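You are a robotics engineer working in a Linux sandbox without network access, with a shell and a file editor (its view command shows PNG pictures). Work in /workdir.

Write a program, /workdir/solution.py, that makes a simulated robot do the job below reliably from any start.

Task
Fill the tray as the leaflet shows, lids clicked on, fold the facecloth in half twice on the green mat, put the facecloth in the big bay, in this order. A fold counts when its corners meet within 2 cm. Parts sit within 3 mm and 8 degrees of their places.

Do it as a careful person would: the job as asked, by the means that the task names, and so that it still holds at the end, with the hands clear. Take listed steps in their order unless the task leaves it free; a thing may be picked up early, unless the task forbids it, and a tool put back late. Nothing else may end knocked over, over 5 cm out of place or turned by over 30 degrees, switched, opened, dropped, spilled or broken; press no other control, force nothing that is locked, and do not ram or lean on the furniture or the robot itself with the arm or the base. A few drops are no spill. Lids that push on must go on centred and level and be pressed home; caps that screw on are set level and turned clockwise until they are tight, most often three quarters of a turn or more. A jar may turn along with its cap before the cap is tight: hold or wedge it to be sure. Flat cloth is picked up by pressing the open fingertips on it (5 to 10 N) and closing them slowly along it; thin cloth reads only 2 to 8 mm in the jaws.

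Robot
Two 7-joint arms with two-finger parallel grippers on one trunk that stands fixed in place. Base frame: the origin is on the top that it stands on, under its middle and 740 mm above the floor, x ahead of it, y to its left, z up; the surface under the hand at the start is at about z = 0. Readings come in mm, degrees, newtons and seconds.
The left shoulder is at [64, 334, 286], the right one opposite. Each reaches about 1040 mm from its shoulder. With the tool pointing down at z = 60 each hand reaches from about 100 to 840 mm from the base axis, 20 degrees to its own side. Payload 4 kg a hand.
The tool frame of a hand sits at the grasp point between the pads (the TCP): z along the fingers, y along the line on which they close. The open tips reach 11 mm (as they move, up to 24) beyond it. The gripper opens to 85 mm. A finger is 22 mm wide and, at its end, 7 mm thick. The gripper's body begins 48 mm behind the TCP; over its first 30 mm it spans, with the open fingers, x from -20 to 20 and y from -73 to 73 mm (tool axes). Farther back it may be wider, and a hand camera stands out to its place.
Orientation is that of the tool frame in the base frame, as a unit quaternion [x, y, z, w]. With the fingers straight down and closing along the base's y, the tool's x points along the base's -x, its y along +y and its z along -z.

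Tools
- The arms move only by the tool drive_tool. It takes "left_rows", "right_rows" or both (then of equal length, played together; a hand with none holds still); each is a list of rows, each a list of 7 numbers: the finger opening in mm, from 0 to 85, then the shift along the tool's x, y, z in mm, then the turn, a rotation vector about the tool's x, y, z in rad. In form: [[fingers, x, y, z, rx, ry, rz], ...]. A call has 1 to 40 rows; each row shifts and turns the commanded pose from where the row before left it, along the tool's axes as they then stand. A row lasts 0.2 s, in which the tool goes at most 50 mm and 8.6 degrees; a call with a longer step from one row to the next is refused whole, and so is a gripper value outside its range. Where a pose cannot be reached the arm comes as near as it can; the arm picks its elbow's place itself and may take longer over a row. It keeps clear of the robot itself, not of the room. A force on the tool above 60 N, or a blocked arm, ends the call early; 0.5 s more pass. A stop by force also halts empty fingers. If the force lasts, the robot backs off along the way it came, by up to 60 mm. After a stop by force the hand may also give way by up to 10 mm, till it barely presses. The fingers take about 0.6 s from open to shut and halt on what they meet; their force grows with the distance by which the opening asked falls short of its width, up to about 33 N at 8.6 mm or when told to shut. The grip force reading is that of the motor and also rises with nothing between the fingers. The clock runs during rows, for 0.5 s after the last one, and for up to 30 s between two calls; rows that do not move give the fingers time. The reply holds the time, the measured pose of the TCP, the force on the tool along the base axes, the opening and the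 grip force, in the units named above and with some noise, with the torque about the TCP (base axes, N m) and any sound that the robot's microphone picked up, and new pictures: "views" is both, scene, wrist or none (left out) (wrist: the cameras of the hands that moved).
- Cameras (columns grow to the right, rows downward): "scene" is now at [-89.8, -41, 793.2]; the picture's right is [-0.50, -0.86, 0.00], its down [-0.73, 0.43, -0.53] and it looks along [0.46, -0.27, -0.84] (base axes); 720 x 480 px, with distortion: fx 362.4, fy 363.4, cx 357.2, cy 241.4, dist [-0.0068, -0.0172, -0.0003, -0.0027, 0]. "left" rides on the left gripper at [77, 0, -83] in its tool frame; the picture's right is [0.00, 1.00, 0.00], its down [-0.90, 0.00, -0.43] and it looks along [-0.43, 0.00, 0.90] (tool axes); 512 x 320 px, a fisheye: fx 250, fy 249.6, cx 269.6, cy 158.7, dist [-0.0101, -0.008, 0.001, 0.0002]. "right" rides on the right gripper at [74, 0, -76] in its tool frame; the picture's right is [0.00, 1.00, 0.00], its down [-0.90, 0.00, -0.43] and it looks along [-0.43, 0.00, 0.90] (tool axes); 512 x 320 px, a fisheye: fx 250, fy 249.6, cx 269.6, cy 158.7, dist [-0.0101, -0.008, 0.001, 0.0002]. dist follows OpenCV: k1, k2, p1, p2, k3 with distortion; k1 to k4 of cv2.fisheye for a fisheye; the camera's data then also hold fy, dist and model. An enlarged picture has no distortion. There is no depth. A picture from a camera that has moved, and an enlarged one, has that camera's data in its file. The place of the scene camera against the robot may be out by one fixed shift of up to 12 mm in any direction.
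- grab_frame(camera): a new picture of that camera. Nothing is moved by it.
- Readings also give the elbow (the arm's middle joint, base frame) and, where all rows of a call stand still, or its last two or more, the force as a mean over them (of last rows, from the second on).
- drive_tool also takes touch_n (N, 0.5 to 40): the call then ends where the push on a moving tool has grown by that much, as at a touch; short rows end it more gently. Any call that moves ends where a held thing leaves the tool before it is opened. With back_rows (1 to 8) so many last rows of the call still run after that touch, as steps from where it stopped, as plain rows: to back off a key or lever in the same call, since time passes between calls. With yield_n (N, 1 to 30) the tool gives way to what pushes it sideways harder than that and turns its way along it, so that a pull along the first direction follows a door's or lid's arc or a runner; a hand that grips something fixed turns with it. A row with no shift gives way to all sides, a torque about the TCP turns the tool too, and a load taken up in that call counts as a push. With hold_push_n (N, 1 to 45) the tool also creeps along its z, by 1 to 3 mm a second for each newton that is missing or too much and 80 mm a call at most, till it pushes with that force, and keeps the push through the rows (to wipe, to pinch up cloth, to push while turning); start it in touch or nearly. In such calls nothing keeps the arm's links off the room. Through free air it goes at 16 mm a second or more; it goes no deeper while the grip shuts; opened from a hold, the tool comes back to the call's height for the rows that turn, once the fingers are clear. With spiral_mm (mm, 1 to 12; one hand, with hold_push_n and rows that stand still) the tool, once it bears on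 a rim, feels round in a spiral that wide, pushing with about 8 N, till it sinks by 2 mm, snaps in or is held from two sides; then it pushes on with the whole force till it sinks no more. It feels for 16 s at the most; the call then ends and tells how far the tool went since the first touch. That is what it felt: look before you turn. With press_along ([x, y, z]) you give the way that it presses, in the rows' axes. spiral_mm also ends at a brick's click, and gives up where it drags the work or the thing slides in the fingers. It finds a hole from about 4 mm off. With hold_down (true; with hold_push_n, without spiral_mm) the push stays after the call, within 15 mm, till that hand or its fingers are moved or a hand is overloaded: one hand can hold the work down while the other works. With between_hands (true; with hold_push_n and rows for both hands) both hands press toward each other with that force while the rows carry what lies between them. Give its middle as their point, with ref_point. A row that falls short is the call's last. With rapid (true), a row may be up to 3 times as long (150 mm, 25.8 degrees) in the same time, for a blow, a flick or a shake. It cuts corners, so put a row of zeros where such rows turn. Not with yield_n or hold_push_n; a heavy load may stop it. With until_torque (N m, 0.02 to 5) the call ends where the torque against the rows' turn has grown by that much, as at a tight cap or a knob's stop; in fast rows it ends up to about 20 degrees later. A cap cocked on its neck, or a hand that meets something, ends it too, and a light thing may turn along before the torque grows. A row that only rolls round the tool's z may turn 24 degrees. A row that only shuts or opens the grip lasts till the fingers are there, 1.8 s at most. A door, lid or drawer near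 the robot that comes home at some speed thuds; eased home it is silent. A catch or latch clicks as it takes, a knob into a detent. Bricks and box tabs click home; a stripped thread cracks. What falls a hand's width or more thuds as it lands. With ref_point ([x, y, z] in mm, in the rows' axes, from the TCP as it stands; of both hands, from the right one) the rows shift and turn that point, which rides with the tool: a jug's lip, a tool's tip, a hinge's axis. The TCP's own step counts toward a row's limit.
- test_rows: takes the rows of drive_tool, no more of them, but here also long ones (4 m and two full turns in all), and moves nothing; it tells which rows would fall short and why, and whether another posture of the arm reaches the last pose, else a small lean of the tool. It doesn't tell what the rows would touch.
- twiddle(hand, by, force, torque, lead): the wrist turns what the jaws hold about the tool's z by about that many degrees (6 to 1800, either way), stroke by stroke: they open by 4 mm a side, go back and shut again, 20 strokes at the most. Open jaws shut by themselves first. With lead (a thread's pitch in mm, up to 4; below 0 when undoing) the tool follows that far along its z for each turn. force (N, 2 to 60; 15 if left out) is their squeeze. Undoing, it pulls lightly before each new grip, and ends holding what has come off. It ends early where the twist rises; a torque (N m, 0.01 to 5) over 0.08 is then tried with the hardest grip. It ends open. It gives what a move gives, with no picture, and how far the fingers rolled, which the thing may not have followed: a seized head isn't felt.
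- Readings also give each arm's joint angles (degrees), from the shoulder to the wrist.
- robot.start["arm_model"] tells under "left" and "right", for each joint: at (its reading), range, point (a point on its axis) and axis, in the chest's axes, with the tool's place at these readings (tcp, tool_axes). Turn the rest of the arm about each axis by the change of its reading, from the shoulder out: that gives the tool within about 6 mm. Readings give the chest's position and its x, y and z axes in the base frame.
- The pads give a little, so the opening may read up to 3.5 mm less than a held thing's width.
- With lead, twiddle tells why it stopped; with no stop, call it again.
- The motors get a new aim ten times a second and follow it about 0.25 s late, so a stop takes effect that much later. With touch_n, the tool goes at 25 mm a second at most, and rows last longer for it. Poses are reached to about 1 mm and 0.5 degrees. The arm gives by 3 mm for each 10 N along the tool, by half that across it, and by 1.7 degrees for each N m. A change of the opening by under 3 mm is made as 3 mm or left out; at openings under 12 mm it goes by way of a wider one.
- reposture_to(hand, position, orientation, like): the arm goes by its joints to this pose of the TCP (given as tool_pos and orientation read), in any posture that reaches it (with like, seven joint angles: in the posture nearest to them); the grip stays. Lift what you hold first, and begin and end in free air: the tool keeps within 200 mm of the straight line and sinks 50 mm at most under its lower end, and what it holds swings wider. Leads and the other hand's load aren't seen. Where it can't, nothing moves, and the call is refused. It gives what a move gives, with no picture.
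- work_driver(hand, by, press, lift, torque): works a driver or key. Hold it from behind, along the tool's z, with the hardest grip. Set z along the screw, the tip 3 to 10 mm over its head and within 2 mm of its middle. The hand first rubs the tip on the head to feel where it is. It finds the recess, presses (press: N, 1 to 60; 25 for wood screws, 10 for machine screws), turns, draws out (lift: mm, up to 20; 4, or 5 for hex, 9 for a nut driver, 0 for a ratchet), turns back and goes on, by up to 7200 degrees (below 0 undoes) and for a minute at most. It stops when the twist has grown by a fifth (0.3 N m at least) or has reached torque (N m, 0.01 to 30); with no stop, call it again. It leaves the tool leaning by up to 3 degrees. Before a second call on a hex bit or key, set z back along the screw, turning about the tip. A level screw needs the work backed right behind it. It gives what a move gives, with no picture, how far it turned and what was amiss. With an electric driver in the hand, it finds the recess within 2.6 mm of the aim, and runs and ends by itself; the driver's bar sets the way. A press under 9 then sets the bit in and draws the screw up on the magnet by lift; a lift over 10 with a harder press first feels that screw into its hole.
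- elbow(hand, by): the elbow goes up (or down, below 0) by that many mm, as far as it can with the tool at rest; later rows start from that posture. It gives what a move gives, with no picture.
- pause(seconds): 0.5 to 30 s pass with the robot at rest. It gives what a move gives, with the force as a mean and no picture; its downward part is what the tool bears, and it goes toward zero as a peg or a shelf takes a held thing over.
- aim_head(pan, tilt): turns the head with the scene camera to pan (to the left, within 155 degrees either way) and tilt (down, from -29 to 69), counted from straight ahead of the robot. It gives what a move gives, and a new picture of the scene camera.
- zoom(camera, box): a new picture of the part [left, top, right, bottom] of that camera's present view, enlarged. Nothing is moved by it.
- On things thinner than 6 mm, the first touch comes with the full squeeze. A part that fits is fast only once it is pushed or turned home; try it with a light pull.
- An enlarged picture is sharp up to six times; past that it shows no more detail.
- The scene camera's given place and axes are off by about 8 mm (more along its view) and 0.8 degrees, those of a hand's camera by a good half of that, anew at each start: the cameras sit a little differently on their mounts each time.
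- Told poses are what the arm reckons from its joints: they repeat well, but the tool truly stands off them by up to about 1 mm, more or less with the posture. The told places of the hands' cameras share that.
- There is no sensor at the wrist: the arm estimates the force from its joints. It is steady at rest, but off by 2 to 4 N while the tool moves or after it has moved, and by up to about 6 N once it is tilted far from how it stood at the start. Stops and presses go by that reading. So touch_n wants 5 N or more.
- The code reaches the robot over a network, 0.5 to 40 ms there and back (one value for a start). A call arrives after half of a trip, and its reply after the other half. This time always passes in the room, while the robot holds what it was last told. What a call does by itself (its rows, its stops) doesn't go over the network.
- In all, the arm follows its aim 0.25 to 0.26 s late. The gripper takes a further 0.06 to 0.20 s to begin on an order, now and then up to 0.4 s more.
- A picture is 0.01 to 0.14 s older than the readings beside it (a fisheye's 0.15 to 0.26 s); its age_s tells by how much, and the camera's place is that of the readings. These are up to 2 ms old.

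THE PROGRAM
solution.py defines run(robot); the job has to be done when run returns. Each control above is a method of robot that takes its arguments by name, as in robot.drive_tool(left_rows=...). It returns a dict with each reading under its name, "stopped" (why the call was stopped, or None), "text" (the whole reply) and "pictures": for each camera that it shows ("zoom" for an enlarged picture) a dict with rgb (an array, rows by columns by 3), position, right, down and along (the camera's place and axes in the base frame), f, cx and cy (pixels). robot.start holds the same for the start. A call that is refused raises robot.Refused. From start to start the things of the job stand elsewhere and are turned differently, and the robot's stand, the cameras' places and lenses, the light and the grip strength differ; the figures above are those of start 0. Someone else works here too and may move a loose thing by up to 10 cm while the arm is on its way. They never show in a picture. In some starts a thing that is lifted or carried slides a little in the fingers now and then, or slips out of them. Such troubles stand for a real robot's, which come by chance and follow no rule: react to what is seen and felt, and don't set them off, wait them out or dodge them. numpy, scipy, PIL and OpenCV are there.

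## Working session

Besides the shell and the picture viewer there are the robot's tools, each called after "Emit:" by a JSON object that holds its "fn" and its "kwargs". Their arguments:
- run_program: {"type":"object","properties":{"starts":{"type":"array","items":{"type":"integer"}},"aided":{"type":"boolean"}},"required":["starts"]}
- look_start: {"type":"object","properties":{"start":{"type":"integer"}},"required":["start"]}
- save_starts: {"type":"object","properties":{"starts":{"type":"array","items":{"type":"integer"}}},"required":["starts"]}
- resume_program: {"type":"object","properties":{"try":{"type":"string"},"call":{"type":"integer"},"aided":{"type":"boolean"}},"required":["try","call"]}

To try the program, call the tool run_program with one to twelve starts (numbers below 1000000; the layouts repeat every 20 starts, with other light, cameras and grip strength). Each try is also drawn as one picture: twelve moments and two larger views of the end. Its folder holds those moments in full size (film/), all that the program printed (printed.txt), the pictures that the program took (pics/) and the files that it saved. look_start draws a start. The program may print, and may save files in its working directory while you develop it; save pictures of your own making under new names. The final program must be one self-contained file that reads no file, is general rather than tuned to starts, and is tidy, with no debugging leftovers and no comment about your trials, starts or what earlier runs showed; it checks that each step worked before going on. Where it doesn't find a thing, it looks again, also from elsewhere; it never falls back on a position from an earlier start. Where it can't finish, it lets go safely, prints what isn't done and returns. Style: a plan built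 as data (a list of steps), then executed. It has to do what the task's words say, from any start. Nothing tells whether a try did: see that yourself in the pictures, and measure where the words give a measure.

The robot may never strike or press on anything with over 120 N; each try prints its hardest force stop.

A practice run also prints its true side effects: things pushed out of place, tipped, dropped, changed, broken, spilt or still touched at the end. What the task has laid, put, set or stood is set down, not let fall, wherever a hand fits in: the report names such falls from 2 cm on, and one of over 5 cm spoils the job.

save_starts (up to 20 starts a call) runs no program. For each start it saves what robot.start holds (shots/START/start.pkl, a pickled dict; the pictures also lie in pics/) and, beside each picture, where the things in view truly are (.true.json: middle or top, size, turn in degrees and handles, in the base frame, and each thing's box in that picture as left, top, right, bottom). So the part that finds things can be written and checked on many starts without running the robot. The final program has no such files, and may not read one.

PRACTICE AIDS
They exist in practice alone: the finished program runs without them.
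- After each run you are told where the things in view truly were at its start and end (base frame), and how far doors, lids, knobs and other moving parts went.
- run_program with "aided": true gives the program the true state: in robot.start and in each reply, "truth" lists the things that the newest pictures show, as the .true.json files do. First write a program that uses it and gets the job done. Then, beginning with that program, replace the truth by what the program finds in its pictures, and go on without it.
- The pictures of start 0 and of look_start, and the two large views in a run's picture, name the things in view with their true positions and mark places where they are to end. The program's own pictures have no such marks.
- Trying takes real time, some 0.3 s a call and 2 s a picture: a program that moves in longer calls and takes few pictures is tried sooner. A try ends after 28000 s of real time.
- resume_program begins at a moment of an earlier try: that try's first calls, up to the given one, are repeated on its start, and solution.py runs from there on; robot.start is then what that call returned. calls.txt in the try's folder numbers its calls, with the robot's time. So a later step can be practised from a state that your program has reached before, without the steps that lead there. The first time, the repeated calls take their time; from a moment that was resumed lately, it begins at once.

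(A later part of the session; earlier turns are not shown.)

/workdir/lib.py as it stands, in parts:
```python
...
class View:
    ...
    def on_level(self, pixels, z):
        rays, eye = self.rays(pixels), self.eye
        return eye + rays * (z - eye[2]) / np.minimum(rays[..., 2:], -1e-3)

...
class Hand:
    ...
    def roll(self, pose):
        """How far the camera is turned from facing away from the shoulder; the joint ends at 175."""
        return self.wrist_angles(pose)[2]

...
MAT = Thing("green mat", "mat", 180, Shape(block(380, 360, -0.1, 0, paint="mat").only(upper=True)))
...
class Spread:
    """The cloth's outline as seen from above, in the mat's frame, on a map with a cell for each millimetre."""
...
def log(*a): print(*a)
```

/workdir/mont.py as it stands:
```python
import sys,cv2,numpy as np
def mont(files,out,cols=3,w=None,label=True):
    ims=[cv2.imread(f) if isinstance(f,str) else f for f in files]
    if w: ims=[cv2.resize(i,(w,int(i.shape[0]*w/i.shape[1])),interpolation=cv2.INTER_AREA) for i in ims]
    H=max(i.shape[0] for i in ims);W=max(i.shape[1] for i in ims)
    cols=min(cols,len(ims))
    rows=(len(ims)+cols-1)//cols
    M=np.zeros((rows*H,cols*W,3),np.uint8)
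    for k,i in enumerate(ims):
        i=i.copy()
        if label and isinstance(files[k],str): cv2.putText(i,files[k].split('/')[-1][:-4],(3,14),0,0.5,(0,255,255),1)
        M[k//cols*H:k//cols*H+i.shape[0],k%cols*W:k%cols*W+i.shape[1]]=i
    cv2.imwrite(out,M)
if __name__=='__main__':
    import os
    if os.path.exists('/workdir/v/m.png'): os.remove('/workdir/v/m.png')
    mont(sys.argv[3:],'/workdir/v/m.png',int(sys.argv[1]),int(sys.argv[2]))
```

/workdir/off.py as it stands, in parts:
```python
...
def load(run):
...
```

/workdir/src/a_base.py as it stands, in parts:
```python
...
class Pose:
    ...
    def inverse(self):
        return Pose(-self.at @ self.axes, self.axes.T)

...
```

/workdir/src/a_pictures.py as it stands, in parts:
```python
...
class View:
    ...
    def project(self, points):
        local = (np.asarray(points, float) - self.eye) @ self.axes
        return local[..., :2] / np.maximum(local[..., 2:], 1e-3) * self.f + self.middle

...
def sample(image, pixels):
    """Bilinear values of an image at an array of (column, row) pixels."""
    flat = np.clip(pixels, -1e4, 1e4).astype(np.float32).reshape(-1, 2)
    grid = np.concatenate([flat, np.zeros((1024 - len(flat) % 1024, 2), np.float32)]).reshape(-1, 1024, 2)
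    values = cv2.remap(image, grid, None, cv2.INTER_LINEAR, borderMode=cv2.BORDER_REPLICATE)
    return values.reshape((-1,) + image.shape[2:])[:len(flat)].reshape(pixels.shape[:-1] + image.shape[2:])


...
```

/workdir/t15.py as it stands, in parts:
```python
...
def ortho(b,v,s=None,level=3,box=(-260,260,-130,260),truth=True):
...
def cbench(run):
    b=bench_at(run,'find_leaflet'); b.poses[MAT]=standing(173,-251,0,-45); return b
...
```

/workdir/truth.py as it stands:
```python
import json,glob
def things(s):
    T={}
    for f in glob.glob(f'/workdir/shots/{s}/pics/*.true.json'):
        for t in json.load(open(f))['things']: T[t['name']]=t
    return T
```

View /workdir/v/m.png

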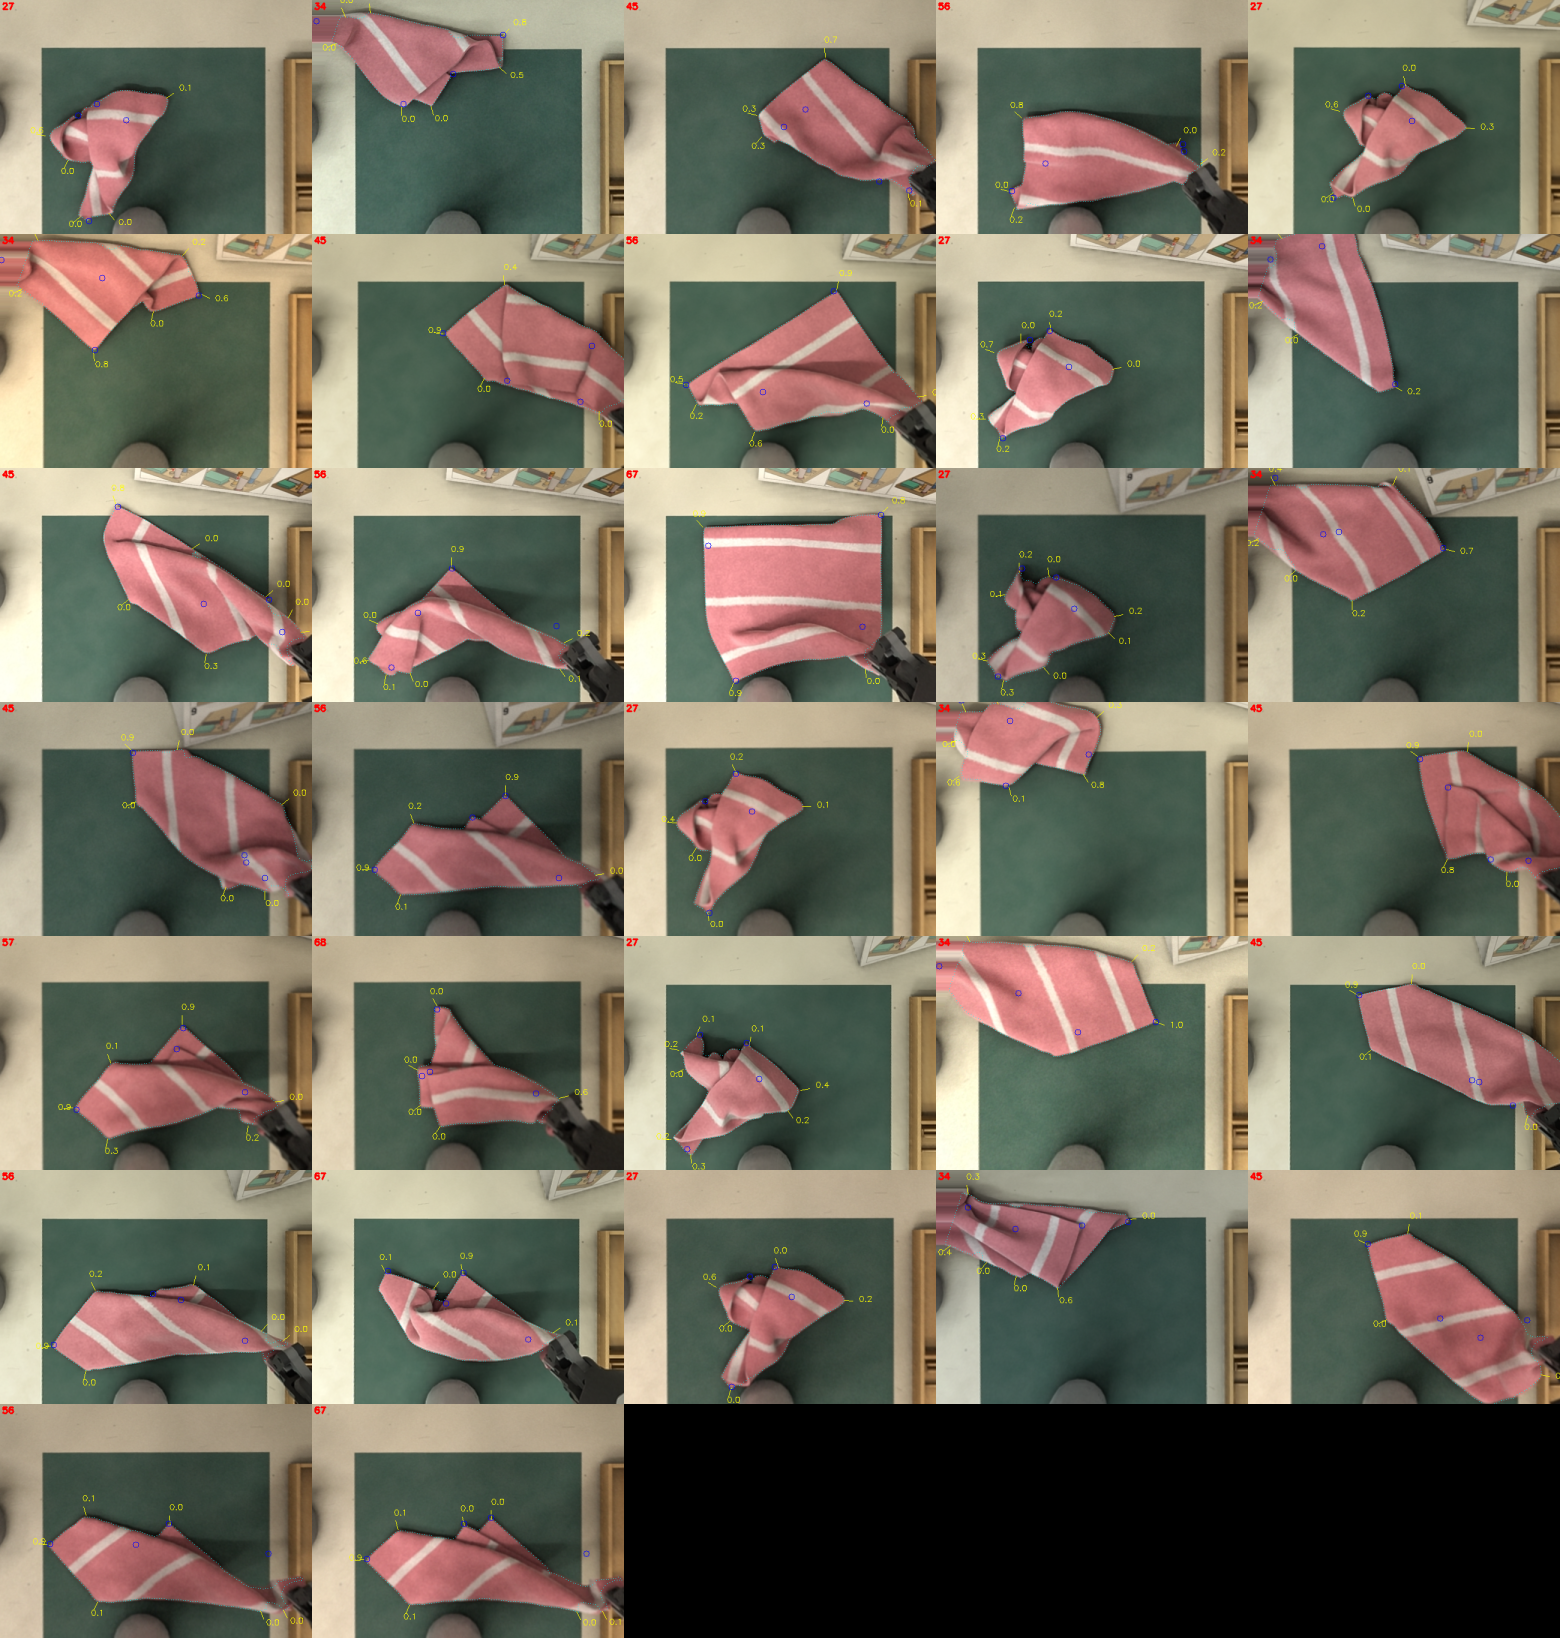

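```bash
cd /workdir && for s in 2 4 9 5; do echo == $s; grep -E " n(4[0-9]|5[0-9]|6[0-8]) |  lay" runs/028_start$s/log.txt | head -19 | sed -E 's/area.*\) n/ n/; s/ D\[[^]]*\]//; s/open.*top [0-9.]*//' | cut -c1-200; done
```

```text
== 2
  led (4.0, 4) n42 T[[-99,192,39],[-113,116,159],[-128,131,395],[-142,104,178]]  r2:27
  led (4.0, 1) n43 T[[-29,187,4],[131,23,3],[176,-29,75],[146,-14,3]]  r2:28
  see  n45 T[[-29,187,4],[131,23,3],[176,-30,75],[146,-14,3]]  r2:29
  pinch left [62.6 139.2] way -70 face 20 lean 0 z 3.6 w 3.5 n48 T[[18,179,3],[129,25,3],[176,-30,75],[144,-12,3]]  l1:88 r2:29
  led (3.5, 6) (4.0, 0) n49 T[[-132,223,197],[70,180,41],[95,183,272],[-27,211,130]]  l0:106 r2:27
  led (3.5, 34) (4.0, 35) n50 T[[-179,217,201],[55,234,71],[142,181,275],[-27,233,151]]  l0:106 r2:28
  lay 172.39 264.97 [np.float64(90.0), np.float64(30.0)] [0.2 -1. -0.3] [-0.3 2.1 0.8]
  led (3.5, 0) (4.0, 1) n51 T[[-190,-2,55],[50,140,9],[132,-33,104],[-36,61,10]]  l0:105 r2:28
  see  n56 T[[-166,-34,3],[70,143,9],[133,-33,104],[-11,59,11]]  r2:28
  pinch left [69.2 129.] way -143 face 128 lean 4 z 4.0 w 4.4 n59 T[[-163,-27,3],[39,120,1],[133,-33,104],[-6,62,11]]  l1:18 r2:28
  led (4.4, 4) (4.0, 0) n60 T[[-86,199,32],[-70,216,266],[104,181,274],[75,151,120]]  l1:20 r2:28
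  led (4.4, 62) (4.0, 63) n61 T[[-79,216,31],[-79,215,266],[115,181,276],[65,157,132]]  l1:20 r2:27
  lay 187.96 209.16 [np.float64(90.0), np.float64(30.0)] [0.6 -0.1 -1.9] [-2.3 1.1 -0.3]
  led (4.4, 3) (4.0, 0) n62 T[[-70,162,5],[-71,-4,99],[107,-34,105],[22,-38,3]]  l1:20 r2:28
  see  n67 T[[-70,157,5],[-86,32,12],[107,-34,104],[22,-38,5]]  r2:28
  lay 170.47 262.07 [np.float64(-90.0), np.float64(30.0)] [0.7 -0.3 -1.9] [-0.7 1.4 -0.4]
  lay 200.9 223.91 [np.float64(90.0), np.float64(30.0)] [-0.7 -0.3 -0.3] [2. -0.1 0.5]
  lay 216.72 299.04 [np.float64(46.89772194762227), np.float64(30.0)] [0.8 -3.2 -1.6] [0.8 2.6 -0.3]
  lay 200.01 199.1 [np.float64(90.0), np.float64(30.0)] [2.8 -3.4 -0.1] [-2. 3. 0.7]
== 4
  led (3.8, 3) n42 T[[-152,206,43],[-91,139,173],[-116,139,391],[-104,118,160]]  r2:21
  led (3.8, 1) n43 T[[-62,175,9],[140,22,2],[186,-23,74],[131,32,3]]  r2:21
  see  n45 T[[-62,175,9],[140,22,2],[186,-23,74],[131,32,3]]  r2:21
  pinch left [32.4 143.9] way -67 face 23 lean 0 z 5.0 w 3.5 n48 T[[-22,167,21],[138,25,2],[186,-23,74],[131,32,3]]  l0:99 r2:21
  led (3.5, 3) (4.5, 0) n49 T[[-93,228,179],[-46,193,139],[116,191,270],[51,199,52]]  l0:106 r2:21
  led (3.5, 23) (4.5, 24) n50 T[[-151,218,181],[-31,227,163],[160,191,268],[47,228,83]]  l0:108 r2:21
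  lay 193.01 286.4 [np.float64(90.0), np.float64(30.0)] [1.9 -4.9 -0.5] [-2.5 2.1 -0.8]
  led (3.5, 1) (4.5, 2) n51 T[[-156,11,19],[-38,37,8],[156,-22,99],[29,128,8]]  l0:106 r2:21
  see  n56 T[[-154,-35,6],[9,46,11],[157,-21,99],[52,133,8]]  r2:21
  pinch left [52.7 118.4] way -47 face 43 lean 20 z 6.3 w 3.8 n59 T[[-150,-23,7],[20,44,13],[157,-22,100],[88,102,1]]  l3:18 r2:20
  led (3.5, 4) (3.8, 0) n60 T[[-99,170,14],[120,174,117],[103,192,269],[-74,216,266]]  l3:19 r2:21
  led (3.5, 67) (3.8, 67) n61 T[[-72,156,13],[135,160,131],[119,192,270],[-88,216,267]]  l3:19 r2:20
  lay 170.0 200.73 [np.float64(90.0), np.float64(30.0)] [-1.2 -1.7 -1.1] [-1.4 1.3 0.1]
  led (3.5, 1) (3.8, 1) n62 T[[-110,165,3],[104,11,3],[109,-24,101],[-80,-2,97]]  l3:20 r2:21
  see  n67 T[[-110,160,3],[106,10,3],[108,-23,100],[-82,15,10]]  r2:21
  lay 176.54 257.3 [np.float64(-90.0), np.float64(30.0)] [1.5 -5.1 1.9] [-2.8 2.9 0.5]
  lay 200.7 256.06 [np.float64(90.0), np.float64(30.0)] [-0.4 -1.8 0.4] [-0.6 0.4 -0.7]
  lay 198.0 283.2 [np.float64(90.0), np.float64(30.0)] [-1.4 -0.4 -0.2] [-0.8 2.1 -0.9]
  lay 212.47 245.21 [np.float64(90.0), np.float64(30.0)] [1.3 -3.9 1.4] [-2.2 3. -0.6]
== 9
  led (4.5, 2) n42 T[[-136,204,28],[-138,83,195],[-87,147,400],[-87,155,147]]  r2:24
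  led (4.5, 1) n43 T[[-62,193,7],[191,38,4],[212,-15,82],[82,31,3]]  r2:24
  see  n45 T[[-62,193,7],[191,38,4],[212,-15,82],[82,31,3]]  r2:24
  pinch left [17.4 131.3] way -78 face 11 lean 0 z 8.2 w 7.7 n48 T[[-52,173,4],[188,37,4],[213,-15,82],[78,33,3]]  l3:75 r2:25
  led (7.7, 4) (4.5, 1) n49 T[[-102,122,181],[-12,202,108],[143,192,276],[-73,149,114]]  l0:122 r2:24
  led (7.7, 50) (4.5, 50) n50 T[[-116,124,180],[-25,220,109],[158,194,274],[-68,170,114]]  l0:122 r2:24
  lay 203.23 233.57 [np.float64(90.0), np.float64(30.0)] [0.5 -0.1 0.5] [-0.5 0.9 -1.9]
  led (7.3, 0) (4.5, 0) n51 T[[-112,-71,15],[-49,95,4],[150,-6,102],[-94,12,6]]  l3:111 r2:25
  see  n56 T[[-126,-75,3],[-24,91,4],[150,-6,102],[-82,16,2]]  r2:25
  pinch left [-24.8 76.8] way -45 face 45 lean 32 z 8.1 w 3.8 n59 T[[-131,-69,5],[11,55,1],[149,-5,102],[-71,17,2]]  l1:12 r2:25
  led (3.5, 3) (4.5, 0) n60 T[[-110,170,3],[-77,197,273],[128,193,275],[99,223,24]]  l1:17 r2:25
  led (3.5, 61) (4.5, 62) n61 T[[-111,171,3],[-97,197,274],[147,194,274],[115,219,25]]  l1:17 r2:25
  lay 170.0 210.41 [np.float64(90.0), np.float64(30.0)] [0.9 -2.2 -0.9] [-1.7 2.6 -0.3]
  led (3.5, 1) (3.8, 1) n62 T[[-118,129,3],[-90,-5,105],[139,-8,101],[170,179,6]]  l1:16 r2:24
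  see  n67 T[[-118,129,3],[-72,-97,9],[140,-7,102],[170,179,5]]  r2:24
== 5
  led (7.8, 3) n42 T[[-152,202,171],[-93,151,384],[-132,121,205],[-91,192,66]]  r1:29
  led (7.8, 1) n43 T[[75,112,12],[209,-10,68],[146,-8,3],[28,159,5]]  r1:29
  see  n45 T[[75,112,12],[209,-10,68],[146,-8,3],[28,159,5]]  r1:29
  pinch left [115.1 146.5] way -80 face -169 lean 12 z 8.3 w 4.8 n49 T[[94,103,20],[209,-10,69],[148,-10,3],[55,154,5]]  l0:34 r1:29
  led (4.8, 4) (7.8, 1) n50 T[[45,134,65],[123,209,262],[14,192,116],[-99,145,226]]  l3:87 r1:29
  led (4.1, 43) (8.1, 42) n51 T[[48,188,81],[154,213,265],[18,233,146],[-133,145,226]]  l3:87 r1:23
  lay 170.0 249.16 [np.float64(-90.0), np.float64(30.0)] [0.4 -2.7 0.] [-2.7 3.6 0.7]
  led (3.7, 1) (7.8, 1) n52 T[[27,99,3],[147,-7,93],[9,66,13],[-145,-16,61]]  l3:72 r1:25
  see  n57 T[[47,101,3],[150,-6,91],[36,66,13],[-132,-35,5]]  r1:29
  pinch left [45.9 90.8] way -128 face -38 lean 16 z 5.6 w 4.8 n60 T[[24,72,1],[149,-5,91],[25,50,21],[-132,-30,5]]  l2:17 r1:28
  led (4.4, 2) (7.8, 0) n61 T[[-57,216,270],[118,209,261],[-65,189,295],[-49,198,36]]  l2:19 r1:28
  led (4.4, 71) (7.8, 71) n62 T[[-68,215,269],[119,205,260],[-76,189,295],[-37,203,37]]  l2:18 r1:26
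  lay 170.0 191.24 [np.float64(-90.0), np.float64(30.0)] [1. 0.1 1.1] [-2.1 1.4 -0.6]
  led (4.4, 2) (7.8, 0) n63 T[[-63,-9,98],[114,-13,88],[-72,-16,133],[-45,137,10]]  l0:19 r1:27
  see  n68 T[[-75,22,5],[114,-8,86],[-63,29,29],[-50,133,9]]  r1:29
  lay 188.45 330.34 [np.float64(90.0), np.float64(30.0)] [2.1 -2.7 0.5] [-3.5 2.9 -0.9]
  lay 170.0 96.56 [np.float64(90.0), np.float64(30.0)] [6.5 -7.6 -1.3] [-5.2 8. 1.6]
  lay 170.0 230.47 [np.float64(90.0), np.float64(30.0)] [1.4 -1.2 1.] [-1.7 3. -0.3]
  lay 178.25 254.81 [np.float64(90.0), np.float64(30.0)] [0.5 -0.5 1.2] [-1.1 3.2 0.9]
```

```bash
cd /workdir && ls runs/028_start3 | head -30; python3 -c "
from off import *
vs=load('028_start3')
for t in vs[-1].truth:
    if t['name']=='facecloth': print(t)
"; cat off.py t9.py | head -60; grep -E "FOLD|SETTLE|STOWED|strip|box|flaps|half|over" runs/028_start{0,3,9,18}/log.txt | cut -c1-170
```

```text
calls.txt
film
film.png
first.pkl
log.txt
p097.png
p102.png
p104.png
p111.png
p124.png
p134.png
pics
printed.txt
solution.py
state.pkl
views.pkl
{'name': 'facecloth', 'centre': [445.0, -445.0, 21.0], 'corners': [[436.0, -543.0, 17.0], [550.0, -447.0, 16.0], [451.0, -343.0, 17.0], [343.0, -443.0, 19.0]], 'top_z': 47.0, 'own_corners': [[445.0, -343.0, 11.0], [451.0, -343.0, 17.0], [440.0, -350.0, 23.0], [455.0, -347.0, 23.0]], 'lies_open': 0.26}
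import pickle,glob,json,sys,types,time
from lib import *
import lib
from mont import mont
np.set_printoptions(precision=2,suppress=True,linewidth=200)
def load(run):
    run=run if run.startswith('/') or run.startswith('runs') else 'runs/'+run
    files=sorted(glob.glob(run+'/pics/*_zoom.png'),key=lambda f:int(f.split('/')[-1].split('_')[0])); recs=[]
    with open(run+'/views.pkl','rb') as f:
        while True:
            try: recs.append(pickle.load(f))
            except EOFError: break
    files=files[-len(recs):] if len(files)>len(recs) else files
    TT={}; out=[]; mounts={'left':np.zeros(6),'right':np.zeros(6)}
    for r,fn in zip(recs,files):
        if r['side']=='scene': continue
        v=View.__new__(View); v.__dict__.update(r); v.file=fn
        v.rgb=cv2.imread(fn)[:,:,::-1].copy(); v.tool=Pose(*r['tool']); mounts[r['side']][:]=r['mount']; v.mount=mounts[r['side']]
        v.memo={}; o=r.get('other'); v.other_hand=[(gripper_shape(round(o[2])),Pose(*o[:2])),(wrist_shape(o[3]),Pose(*o[:2]))] if o else []
        if 'table_tint' not in r: v.table_tint=TT.setdefault(r['side'],usual_tint(cv2.imread(run+f'/pics/000_{r["side"]}.png')[:,:,::-1]))
        out.append(v)
    return out
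def tpose(v,name,z=None):
    for t in v.truth:
        if t['name']==name:
            c=t.get('centre',t.get('top')); return standing(c[0],c[1],t.get('foot_top_z',[0])[0],t['yaw'])
def draw(v,items,scale=1,sp=0.7):
    im=cv2.resize(v.rgb[:,:,::-1],None,fx=scale,fy=scale,interpolation=cv2.INTER_CUBIC).copy()
    for shape,pose in items:
        p,_=shape.outline(pose.inverse@v.eye,sp)
        for x,y in (v.project(pose@p)+.5)*scale-.5:
            if 0<=x<im.shape[1]-1 and 0<=y<im.shape[0]-1: im[int(round(y)),int(round(x))]=(255,0,255)
    return im
def uv(u,v,z=0): return np.array([(u+v)*.70711,(v-u)*.70711,z])
def touv(p): p=np.asarray(p,float); return np.stack([(p[...,0]-p[...,1])*.70711,(p[...,0]+p[...,1])*.70711,p[...,2]],-1)
import os
try: os.remove('/workdir/v/m.png')
except OSError: pass
from off import *
from truth import things
import pickle
def states(run):
    out=[]
    with open(f'runs/{run}/state.pkl','rb') as f:
        while True:
            try: out.append(pickle.load(f))
            except EOFError: return out
ALL={t.name:t for t in vars(lib).values() if isinstance(t,Thing)}
def bench_at(run,tag):
    s=int(run.split('start')[1].split('_')[0])%20
    robot=types.SimpleNamespace(start=pickle.load(open(f'shots/{s}/start.pkl','rb')))
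    b=Bench(Rig(robot))
    st=[x for x in states(run) if x['tag']==tag][0]
    b.poses={ALL[k]:Pose(*v) for k,v in st['poses'].items()}
    return b
if __name__=='__main__':
    b=bench_at('012_start6','soap bar'); h=b.rig.right
    for k,p in b.poses.items(): print(k.name,p.at,p.yaw,p.tilt)
    seat=SEATS[2]; g=LID.grips[0]
    for pitch in (0,-8,8,-16,16):
runs/028_start0/log.txt:  flaps [27.8 20.7]
runs/028_start0/log.txt:  half [array([-126.7, 187.2, 0.]), array([172.4, 180.8, 0.])]
runs/028_start0/log.txt:  over 169 170 [22.9 184. 0.] -1.23
runs/028_start0/log.txt:  box [23.3 114.6 0.] -0.22 [306. 153.9] 0.95
runs/028_start0/log.txt:FOLD1 [5.1 5.4 291.3 296.3] [178]
runs/028_start0/log.txt:strip [array([-126. , 194.6, 0.]), array([169. , 191.9, 0.])]
runs/028_start0/log.txt:  box [-70. 116. 0.] 0.0 [164. 158.] 0.94
runs/028_start0/log.txt:FOLD2 [5.8 14.1 19.4 35.8] [192]
runs/028_start0/log.txt:  box [-7.9 117.8 0.] -2.12 [166.1 158.7] 0.92
runs/028_start0/log.txt:SETTLE2 [6.7 13.5 19.2 35.8] [205]
runs/028_start0/log.txt:STOWED [9.2 12.8 14.4 33.1] [215]
runs/028_start3/log.txt:  flaps [26.7 30.]
runs/028_start3/log.txt:  half [array([-144.8, 174.1, 0.]), array([147., 185., 0.])]
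runs/028_start3/log.txt:  over 88 89 [1.1 179.5 0.] 2.14
runs/028_start3/log.txt:  box [6.6 119.2 0.] 3.92 [306.4 155.4] 0.93
runs/028_start3/log.txt:FOLD1 [10. 19.4 278.6 297.4] [97]
runs/028_start3/log.txt:strip [array([-144., 181., 0.]), array([150., 186., 0.])]
runs/028_start3/log.txt:  box [-67.4 119.4 0.] 2.86 [146.2 160.8] 0.92
runs/028_start3/log.txt:FOLD2 [10. 27.2 64.4 98.2] [111]
runs/028_start3/log.txt:  box [5.8 127.1 0.] -1.44 [153.9 161.5] 0.94
runs/028_start3/log.txt:SETTLE2 [8. 10.8 15. 17.7] [124]
runs/028_start3/log.txt:STOWED [6. 10.8 13. 15.3] [134]
runs/028_start9/log.txt:  flaps [22.9 26.]
runs/028_start9/log.txt:  half [array([-132.2, 171.7, 0.]), array([164.8, 181.2, 0.])]
runs/028_start9/log.txt:  over 99 100 [16.3 176.5 0.] 1.83
runs/028_start9/log.txt:  box [19.5 116.4 0.] 0.44 [308. 157.4] 0.89
runs/028_start9/log.txt:FOLD1 [17.1 22.8 279.3 296.4] [108]
runs/028_start9/log.txt:  box [19.1 94.3 0.] -1.38 [305.3 150.4] 0.94
runs/028_start9/log.txt:SETTLE1 [5.4 10. 292.8 296.5] [123]
runs/028_start9/log.txt:strip [array([-128.1, 167.5, 0.]), array([168.3, 163.3, 0.])]
runs/028_start9/log.txt:  box [-56.1 94.7 0.] -1.36 [148.9 152.6] 0.92
runs/028_start9/log.txt:FOLD2 [5.8 19. 70.7 89.1] [137]
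runs/028_start9/log.txt:  box [10.7 95.1 0.] -4.14 [158.6 155.4] 0.92
runs/028_start9/log.txt:SETTLE2 [5.7 7.3 13.6 16.6] [150]
runs/028_start9/log.txt:STOWED [6.7 10.2 11.2 17.2] [160]
runs/028_start18/log.txt:  flaps [25.1 27.4]
runs/028_start18/log.txt:  half [array([-145.6, 165.5, 0.]), array([148.5, 177.7, 0.])]
runs/028_start18/log.txt:  over 161 162 [1.4 171.6 0.] 2.37
runs/028_start18/log.txt:  box [1.8 105.3 0.] 1.85 [310.2 154.7] 0.94
runs/028_start18/log.txt:FOLD1 [1. 9.2 290.1 297.] [170]
runs/028_start18/log.txt:strip [array([-150.4, 178. , 0.]), array([148., 182., 0.])]
runs/028_start18/log.txt:  box [-78.8 104.9 0.] 1.26 [162.5 153.1] 0.95
runs/028_start18/log.txt:FOLD2 [1.4 5.4 10.8 17.] [184]
runs/028_start18/log.txt:STOWED [1. 6.3 9.5 15.] [194]
```

```bash
cd /workdir && python3 mont.py 6 300 runs/028_start0/p*.png runs/028_start3/p*.png runs/028_start9/p*.png runs/028_start18/p*.png; ls runs/028_start{0,3,9,18}/p*.png | tr '\n' ' '
```

```text
runs/028_start0/p178.png runs/028_start0/p183.png runs/028_start0/p185.png runs/028_start0/p192.png runs/028_start0/p205.png runs/028_start0/p215.png runs/028_start18/p170.png runs/028_start18/p175.png runs/028_start18/p177.png runs/028_start18/p184.png runs/028_start18/p194.png runs/028_start3/p097.png runs/028_start3/p102.png runs/028_start3/p104.png runs/028_start3/p111.png runs/028_start3/p124.png runs/028_start3/p134.png runs/028_start9/p108.png runs/028_start9/p123.png runs/028_start9/p128.png runs/028_start9/p130.png runs/028_start9/p137.png runs/028_start9/p150.png runs/028_start9/p160.png 
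```

View /workdir/v/m.png

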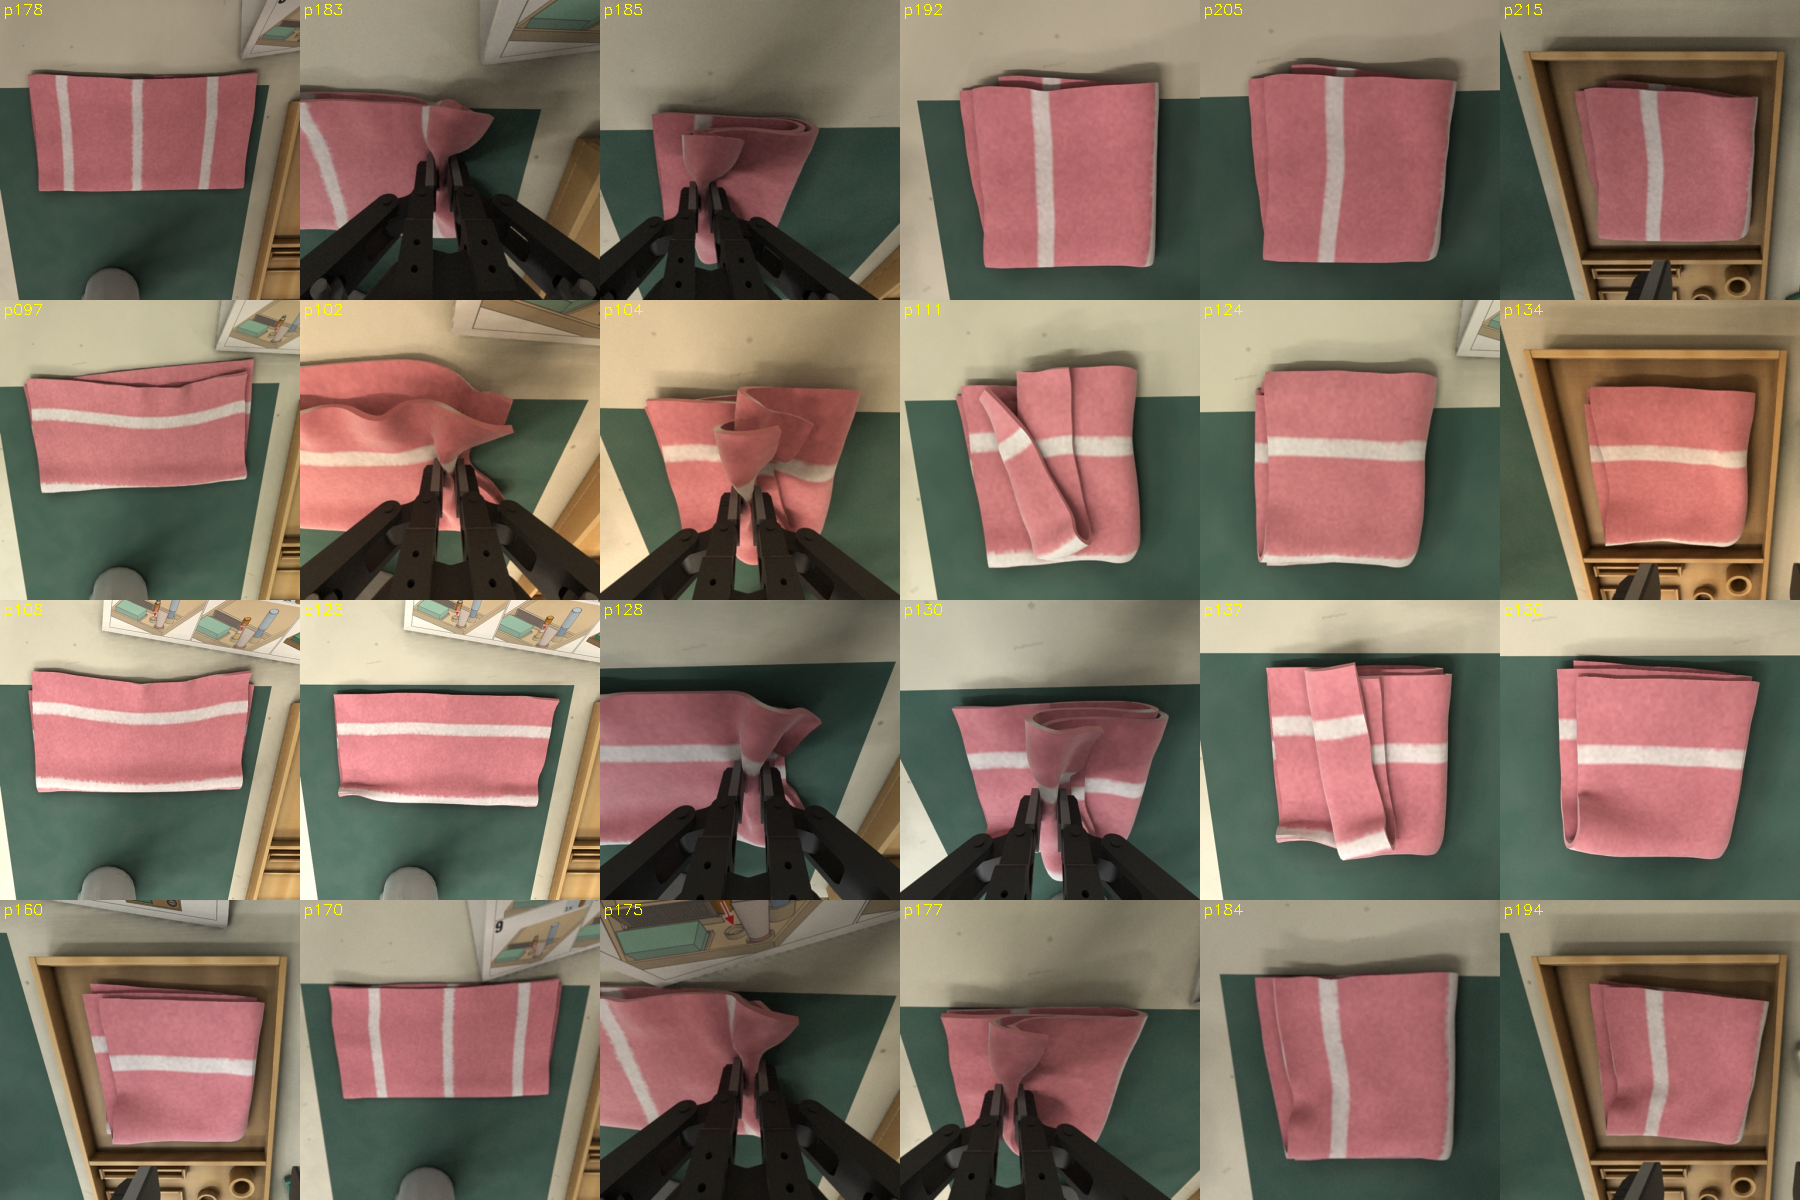

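```bash
cd /workdir && cat > t19.py <<'E'
from t15 import *
ims=[]
for arg in sys.argv[4:]:
    run,ns=arg.split(':'); b=cbench(run)
    for v in load(run):
        if str(v.n) in ns.split(','):
            lv=float(sys.argv[2]); s=Spread(b,[v],lv); c=b.poses[MAT].inverse@(v.args[0] if v.args else v.on_level(v.middle,0)); R=int(sys.argv[3])
            x,y=int(c[0]),int(c[1]); ims.append(ortho(b,v,s,lv,(x-R,x+R,y-R,y+R)))
            t=[t for t in v.truth if t['name']=='facecloth'][0]
            print(run,v.n,' '.join('(%.0f,%.0f)'%tuple(t.at[:2]) for t in s.tips),(b.poses[MAT].inverse@np.array(t['own_corners'])).round().astype(int).tolist())
mont(ims,'v/m.png',int(sys.argv[1]),min(520,1560//int(sys.argv[1])))
E
python3 t19.py 5 8 130 028_start0:169,170,185,192,205 028_start18:161,162,177,184,184 028_start3:88,89,104,111,124 028_start9:99,100,130,137,150
```

```text
028_start0 169 (-137,40) (-134,188) (-19,186) (-24,36) [[168, 181, 4], [-127, 186, 5], [-124, 127, 31], [163, 120, 38]]
028_start0 170 (108,32) (128,181) (173,179) (172,31) [[168, 181, 4], [-127, 186, 5], [-124, 127, 31], [163, 120, 38]]
028_start0 185 (-118,116) (-115,199) (29,185) (23,82) [[-47, 167, 27], [-118, 190, 5], [-117, 196, 12], [-47, 182, 33]]
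028_start0 192 (-152,39) (-153,183) (7,189) (8,39) [[-137, 187, 13], [-118, 190, 3], [-117, 196, 10], [-151, 187, 3]]
028_start0 205 (-90,46) (-91,189) (73,185) (68,42) [[-75, 192, 14], [-56, 194, 3], [-54, 201, 10], [-88, 192, 3]]
028_start18 161 (-159,16) (-148,169) (-29,174) (-29,20) [[-147, 167, 3], [151, 172, 5], [146, 118, 31], [-145, 107, 34]]
028_start18 162 (87,22) (111,170) (153,172) (154,19) [[-147, 167, 3], [151, 172, 5], [146, 118, 31], [-145, 107, 34]]
028_start18 177 (-148,95) (-146,177) (12,179) (14,54) [[-144, 178, 3], [-71, 163, 38], [-75, 174, 50], [-145, 177, 16]]
028_start18 184 (-151,30) (-162,179) (-2,185) (0,32) [[-144, 178, 3], [-139, 176, 28], [-156, 176, 16], [-146, 178, 9]]
028_start3 88 (-145,18) (-140,176) (-26,189) (-19,27) [[-145, 179, 3], [-141, 113, 31], [142, 124, 28], [151, 197, 7]]
028_start3 89 (100,193) (153,196) (159,36) (88,31) [[-145, 179, 3], [-141, 113, 31], [142, 124, 28], [151, 197, 7]]
028_start3 104 (-137,85) (-144,188) (9,196) (14,76) [[-146, 182, 3], [-139, 190, 13], [-54, 184, 49], [-30, 180, 33]]
028_start3 111 (-130,42) (-140,190) (9,203) (6,48) [[-146, 182, 3], [-139, 190, 10], [-112, 185, 40], [-49, 199, 34]]
028_start3 124 (-66,50) (-57,209) (89,206) (82,46) [[-65, 195, 3], [-59, 201, 9], [-64, 191, 14], [-55, 206, 13]]
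028_start9 99 (-145,22) (-135,172) (-23,180) (-17,27) [[-133, 171, 3], [-122, 110, 36], [157, 119, 33], [163, 179, 7]]
028_start9 100 (120,178) (167,179) (171,25) (91,25) [[-133, 171, 3], [-122, 110, 36], [157, 119, 33], [163, 179, 7]]
028_start9 130 (-66,-38) (-127,73) (-127,169) (27,164) (23,52) [[-127, 164, 3], [-126, 170, 10], [-30, 161, 36], [-31, 156, 27]]
028_start9 137 (-130,36) (-128,170) (16,169) (14,21) [[-127, 164, 3], [-126, 170, 10], [-55, 171, 41], [-38, 163, 31]]
028_start9 150 (-63,28) (-65,175) (94,164) (81,18) [[-51, 171, 3], [-51, 177, 8], [-63, 170, 12], [-47, 165, 21]]
```

View /workdir/v/m.png

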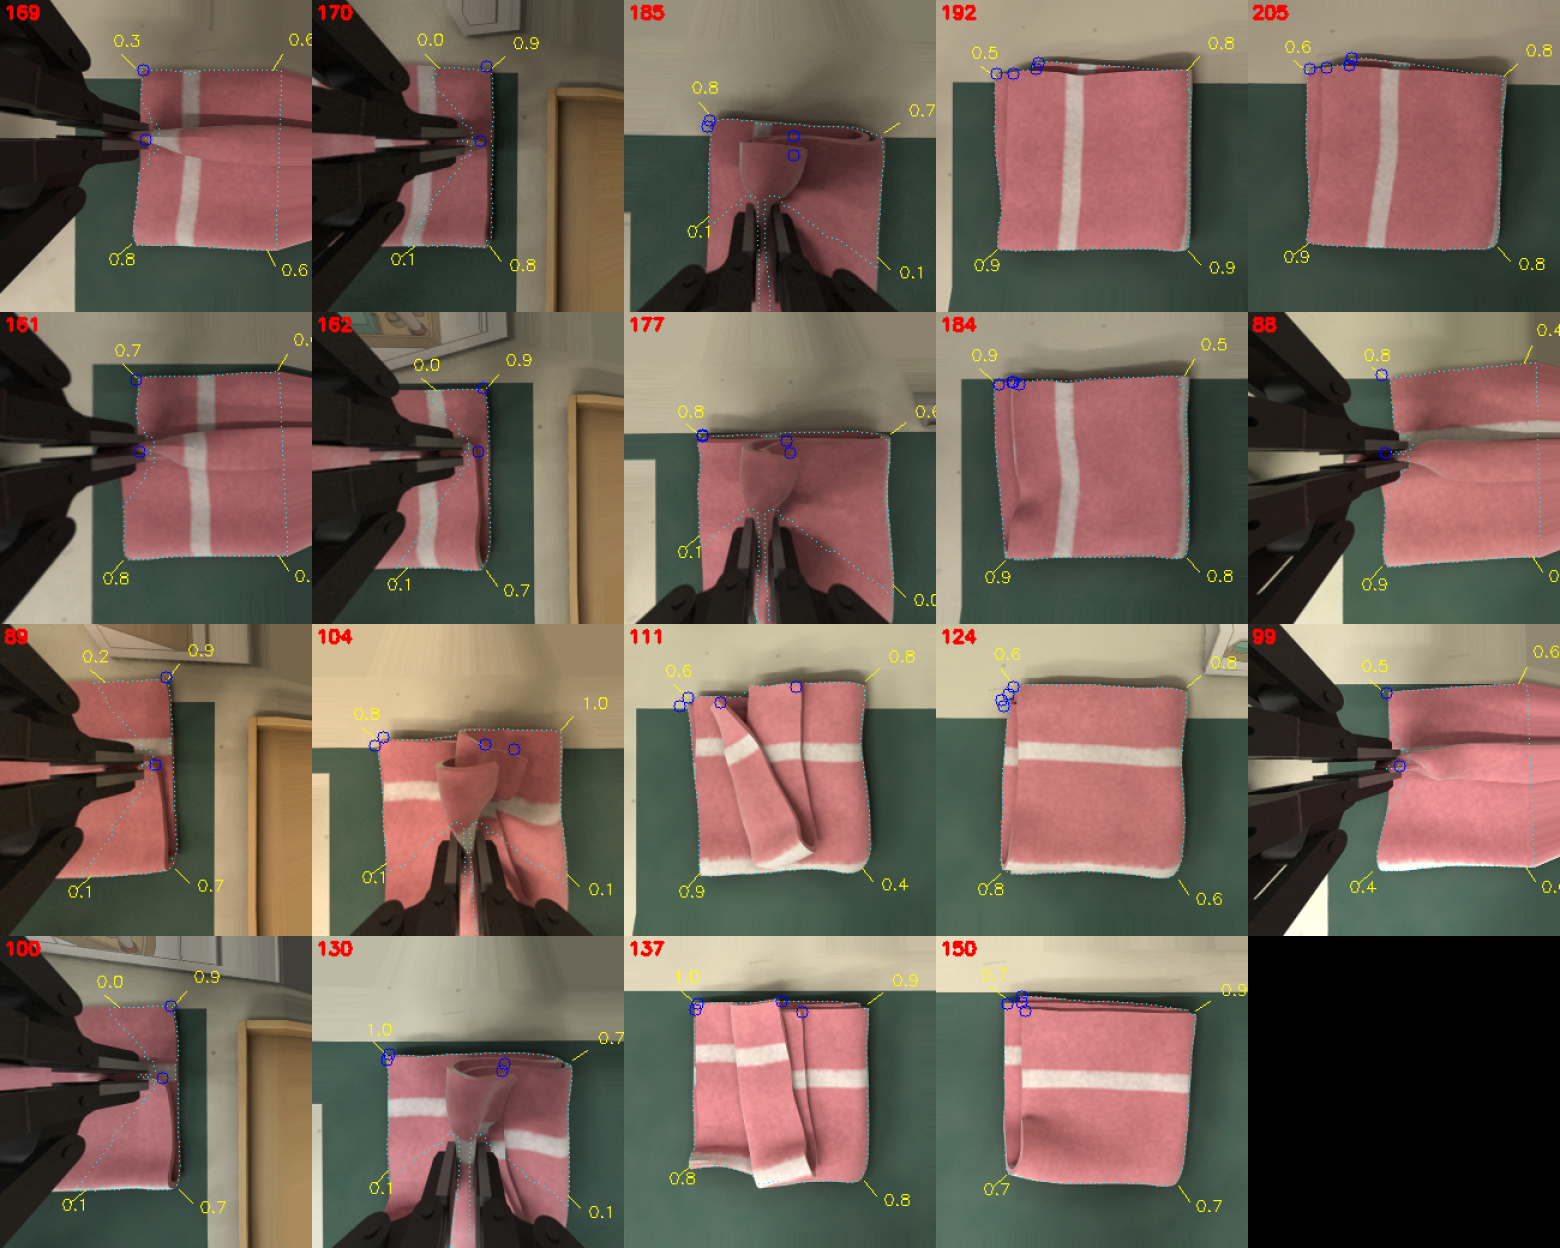

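```bash
cd /workdir
cat src/a_pictures.py | sed -n 1,113p; cat > t20.py <<'E'
from t15 import *
def lines(b,v,c,R,level):
    a=np.stack(np.meshgrid(np.arange(c[0]-R,c[0]+R,.5),np.arange(c[1]+R,c[1]-R,-.5)),-1)
    red=sample(np.log(v.rgb[...,0].astype(np.float32)+8),v.project(b.poses[MAT]@np.insert(a,2,level,-1)))
    out=[]
    for ax in (0,1):
        s=ndimage.gaussian_filter(red,(1,5) if ax==0 else (5,1))
        out.append(np.minimum(np.roll(s,6,ax),np.roll(s,-6,ax))-s)
    return np.uint8(np.clip(np.dstack([out[0],out[1]*0+np.maximum(*out)*.5,out[1]])*2000,0,255))
ims=[]
for arg in sys.argv[4:]:
    run,ns=arg.split(':'); b=cbench(run)
    for v in load(run):
        if str(v.n) in ns.split(','):
            lv=float(sys.argv[2]); c=b.poses[MAT].inverse@(v.args[0] if v.args else v.on_level(v.middle,0)); R=int(sys.argv[3])
            x,y=int(c[0]),int(c[1]); ims+=[ortho(b,v,None,lv,(x-R,x+R,y-R,y+R)),lines(b,v,(x,y),R,lv)]
mont(ims,'v/m.png',int(sys.argv[1]),min(520,1560//int(sys.argv[1])))
E
python3 t20.py 6 10 165 028_start0:178,192,215 028_start18:170,184 028_start3:97,111,124 028_start9:108,123,137,150
```

```text
# ---------------------------------------------------------------- pictures

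class View:
    """An undistorted picture of a hand's camera. Its pose follows that camera's mount correction."""

    def __init__(self, picture, hand):
        self.rgb = np.asarray(picture["rgb"], np.uint8)
        self.f = float(picture["f"])
        self.middle = np.array([picture["cx"], picture["cy"]], float)
        self.told_eye = np.array(picture["position"], float)
        self.told_axes = camera_axes(picture)
        self.mount, self.table_tint = hand.mount, hand.table_tint
        self.tool = Pose(hand.pose.at, self.told_axes @ hand.camera.axes.T)
        self.opening = hand.width
        self.other_hand = hand.other.bodies()
        self.memo = {}

    @property
    def eye(self):
        return self.told_eye + self.told_axes @ self.mount[:3]

    @property
    def axes(self):
        return self.told_axes @ turn(np.radians(self.mount[3:]))

    def project(self, points):
        local = (np.asarray(points, float) - self.eye) @ self.axes
        return local[..., :2] / np.maximum(local[..., 2:], 1e-3) * self.f + self.middle

    def rays(self, pixels):
        flat = (np.asarray(pixels, float) - self.middle) / self.f
        return unit(np.concatenate([flat, np.ones_like(flat[..., :1])], -1) @ self.axes.T)

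    def on_level(self, pixels, z):
        rays, eye = self.rays(pixels), self.eye
        return eye + rays * (z - eye[2]) / np.minimum(rays[..., 2:], -1e-3)

    def frames(self, pixels, border=2):
        size = np.array(self.rgb.shape[1::-1])
        return np.all((pixels >= border) & (pixels <= size - 1 - border), -1)


def camera_axes(picture):
    return Rotation.from_matrix(np.column_stack([picture[k] for k in ("right", "down", "along")])).as_matrix()


def sample(image, pixels):
    """Bilinear values of an image at an array of (column, row) pixels."""
    flat = np.clip(pixels, -1e4, 1e4).astype(np.float32).reshape(-1, 2)
    grid = np.concatenate([flat, np.zeros((1024 - len(flat) % 1024, 2), np.float32)]).reshape(-1, 1024, 2)
    values = cv2.remap(image, grid, None, cv2.INTER_LINEAR, borderMode=cv2.BORDER_REPLICATE)
    return values.reshape((-1,) + image.shape[2:])[:len(flat)].reshape(pixels.shape[:-1] + image.shape[2:])


def disc(radius):
    return cv2.getStructuringElement(cv2.MORPH_ELLIPSE, (2 * radius + 1,) * 2)


def per_view(function):
    """Works a picture's derived map out only once."""
    @functools.wraps(function)
    def remembered(view, *arguments):
        if (function, arguments) not in view.memo:
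            view.memo[function, arguments] = function(view, *arguments)
        return view.memo[function, arguments]
    return remembered


def tints(rgb):
    """Logs of red over green, of green over blue and of the brightness."""
    logs = np.log(cv2.GaussianBlur(rgb.astype(np.float32), (0, 0), 1) + 6)
    return np.dstack([logs[..., 0] - logs[..., 1], logs[..., 1] - logs[..., 2], logs.max(2)])


def usual_tint(rgb):
    """A first guess of the table's tint: the middle of the brighter half of a picture."""
    values = tints(np.asarray(rgb)).reshape(-1, 3)
    return np.median(values[values[:, 2] > np.median(values[:, 2])], 0)


# Each paint against the table: its palest tint, its deepest tint, a tolerance, and its range of brightness.
PAINTS = {
    "wood": ((0.14, 0.19), (0.25, 0.37), 0.06, (-1.3, 1.0)),
    "brown": ((0.14, 0.08), (0.32, 0.26), 0.05, (-2.0, -0.2)),
    "horn": ((0.22, 0.10), (0.45, 0.32), 0.07, (-3.0, -0.7)),
    "teal": ((-0.3, 0.02), (-0.9, 0.09), 0.08, (-1.2, 1.0)),
    "mat": ((-0.26, -0.02), (-0.34, -0.02), 0.06, (-2.0, -0.4)),
    "cream": ((0.02, 0.05), (0.04, 0.10), 0.03, (0.0, 1.0)),
    "blue": ((-0.22, -0.33), (-0.7, -0.8), 0.09, (-1.6, 0.6)),
    "sky": ((-0.15, -0.17), (-0.3, -0.33), 0.05, (-0.9, 1.0)),
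    "orange": ((0.21, 0.42), (0.4, 1.3), 0.07, (-0.8, 1.0)),
    "red": ((0.35, 0.0), (1.2, 0.0), 0.1, (-1.2, 1.0)),
    "white": ((-0.01, -0.04), (-0.02, -0.1), 0.05, (-0.6, 1.0)),
    "paper": ((-0.02, -0.1), (0.08, 0.08), 0.06, (-0.3, 1.0)),
    "": ((0.0, 0.0), (0.1, 0.1), 0.1, (-3.0, 1.0)),
}


@per_view
def tint_map(view):
    return tints(view.rgb) - view.table_tint.astype(np.float32)


@per_view
def paint_map(view, paint):
    """For each pixel, from 0 to 1, how much it looks like this paint."""
    pale, deep, tolerance, brightness = (np.float32(value) for value in PAINTS[paint])
    tint, light = tint_map(view)[..., :2] - pale, tint_map(view)[..., 2]
    share = np.clip(tint @ (deep - pale) / np.sum((deep - pale) ** 2), 0, 1)
    miss = np.sum((tint - share[..., None] * (deep - pale)) ** 2, -1) / tolerance ** 2
    return np.exp(-0.5 * (miss + ((light - np.clip(light, *brightness)) / 0.35) ** 2))
```

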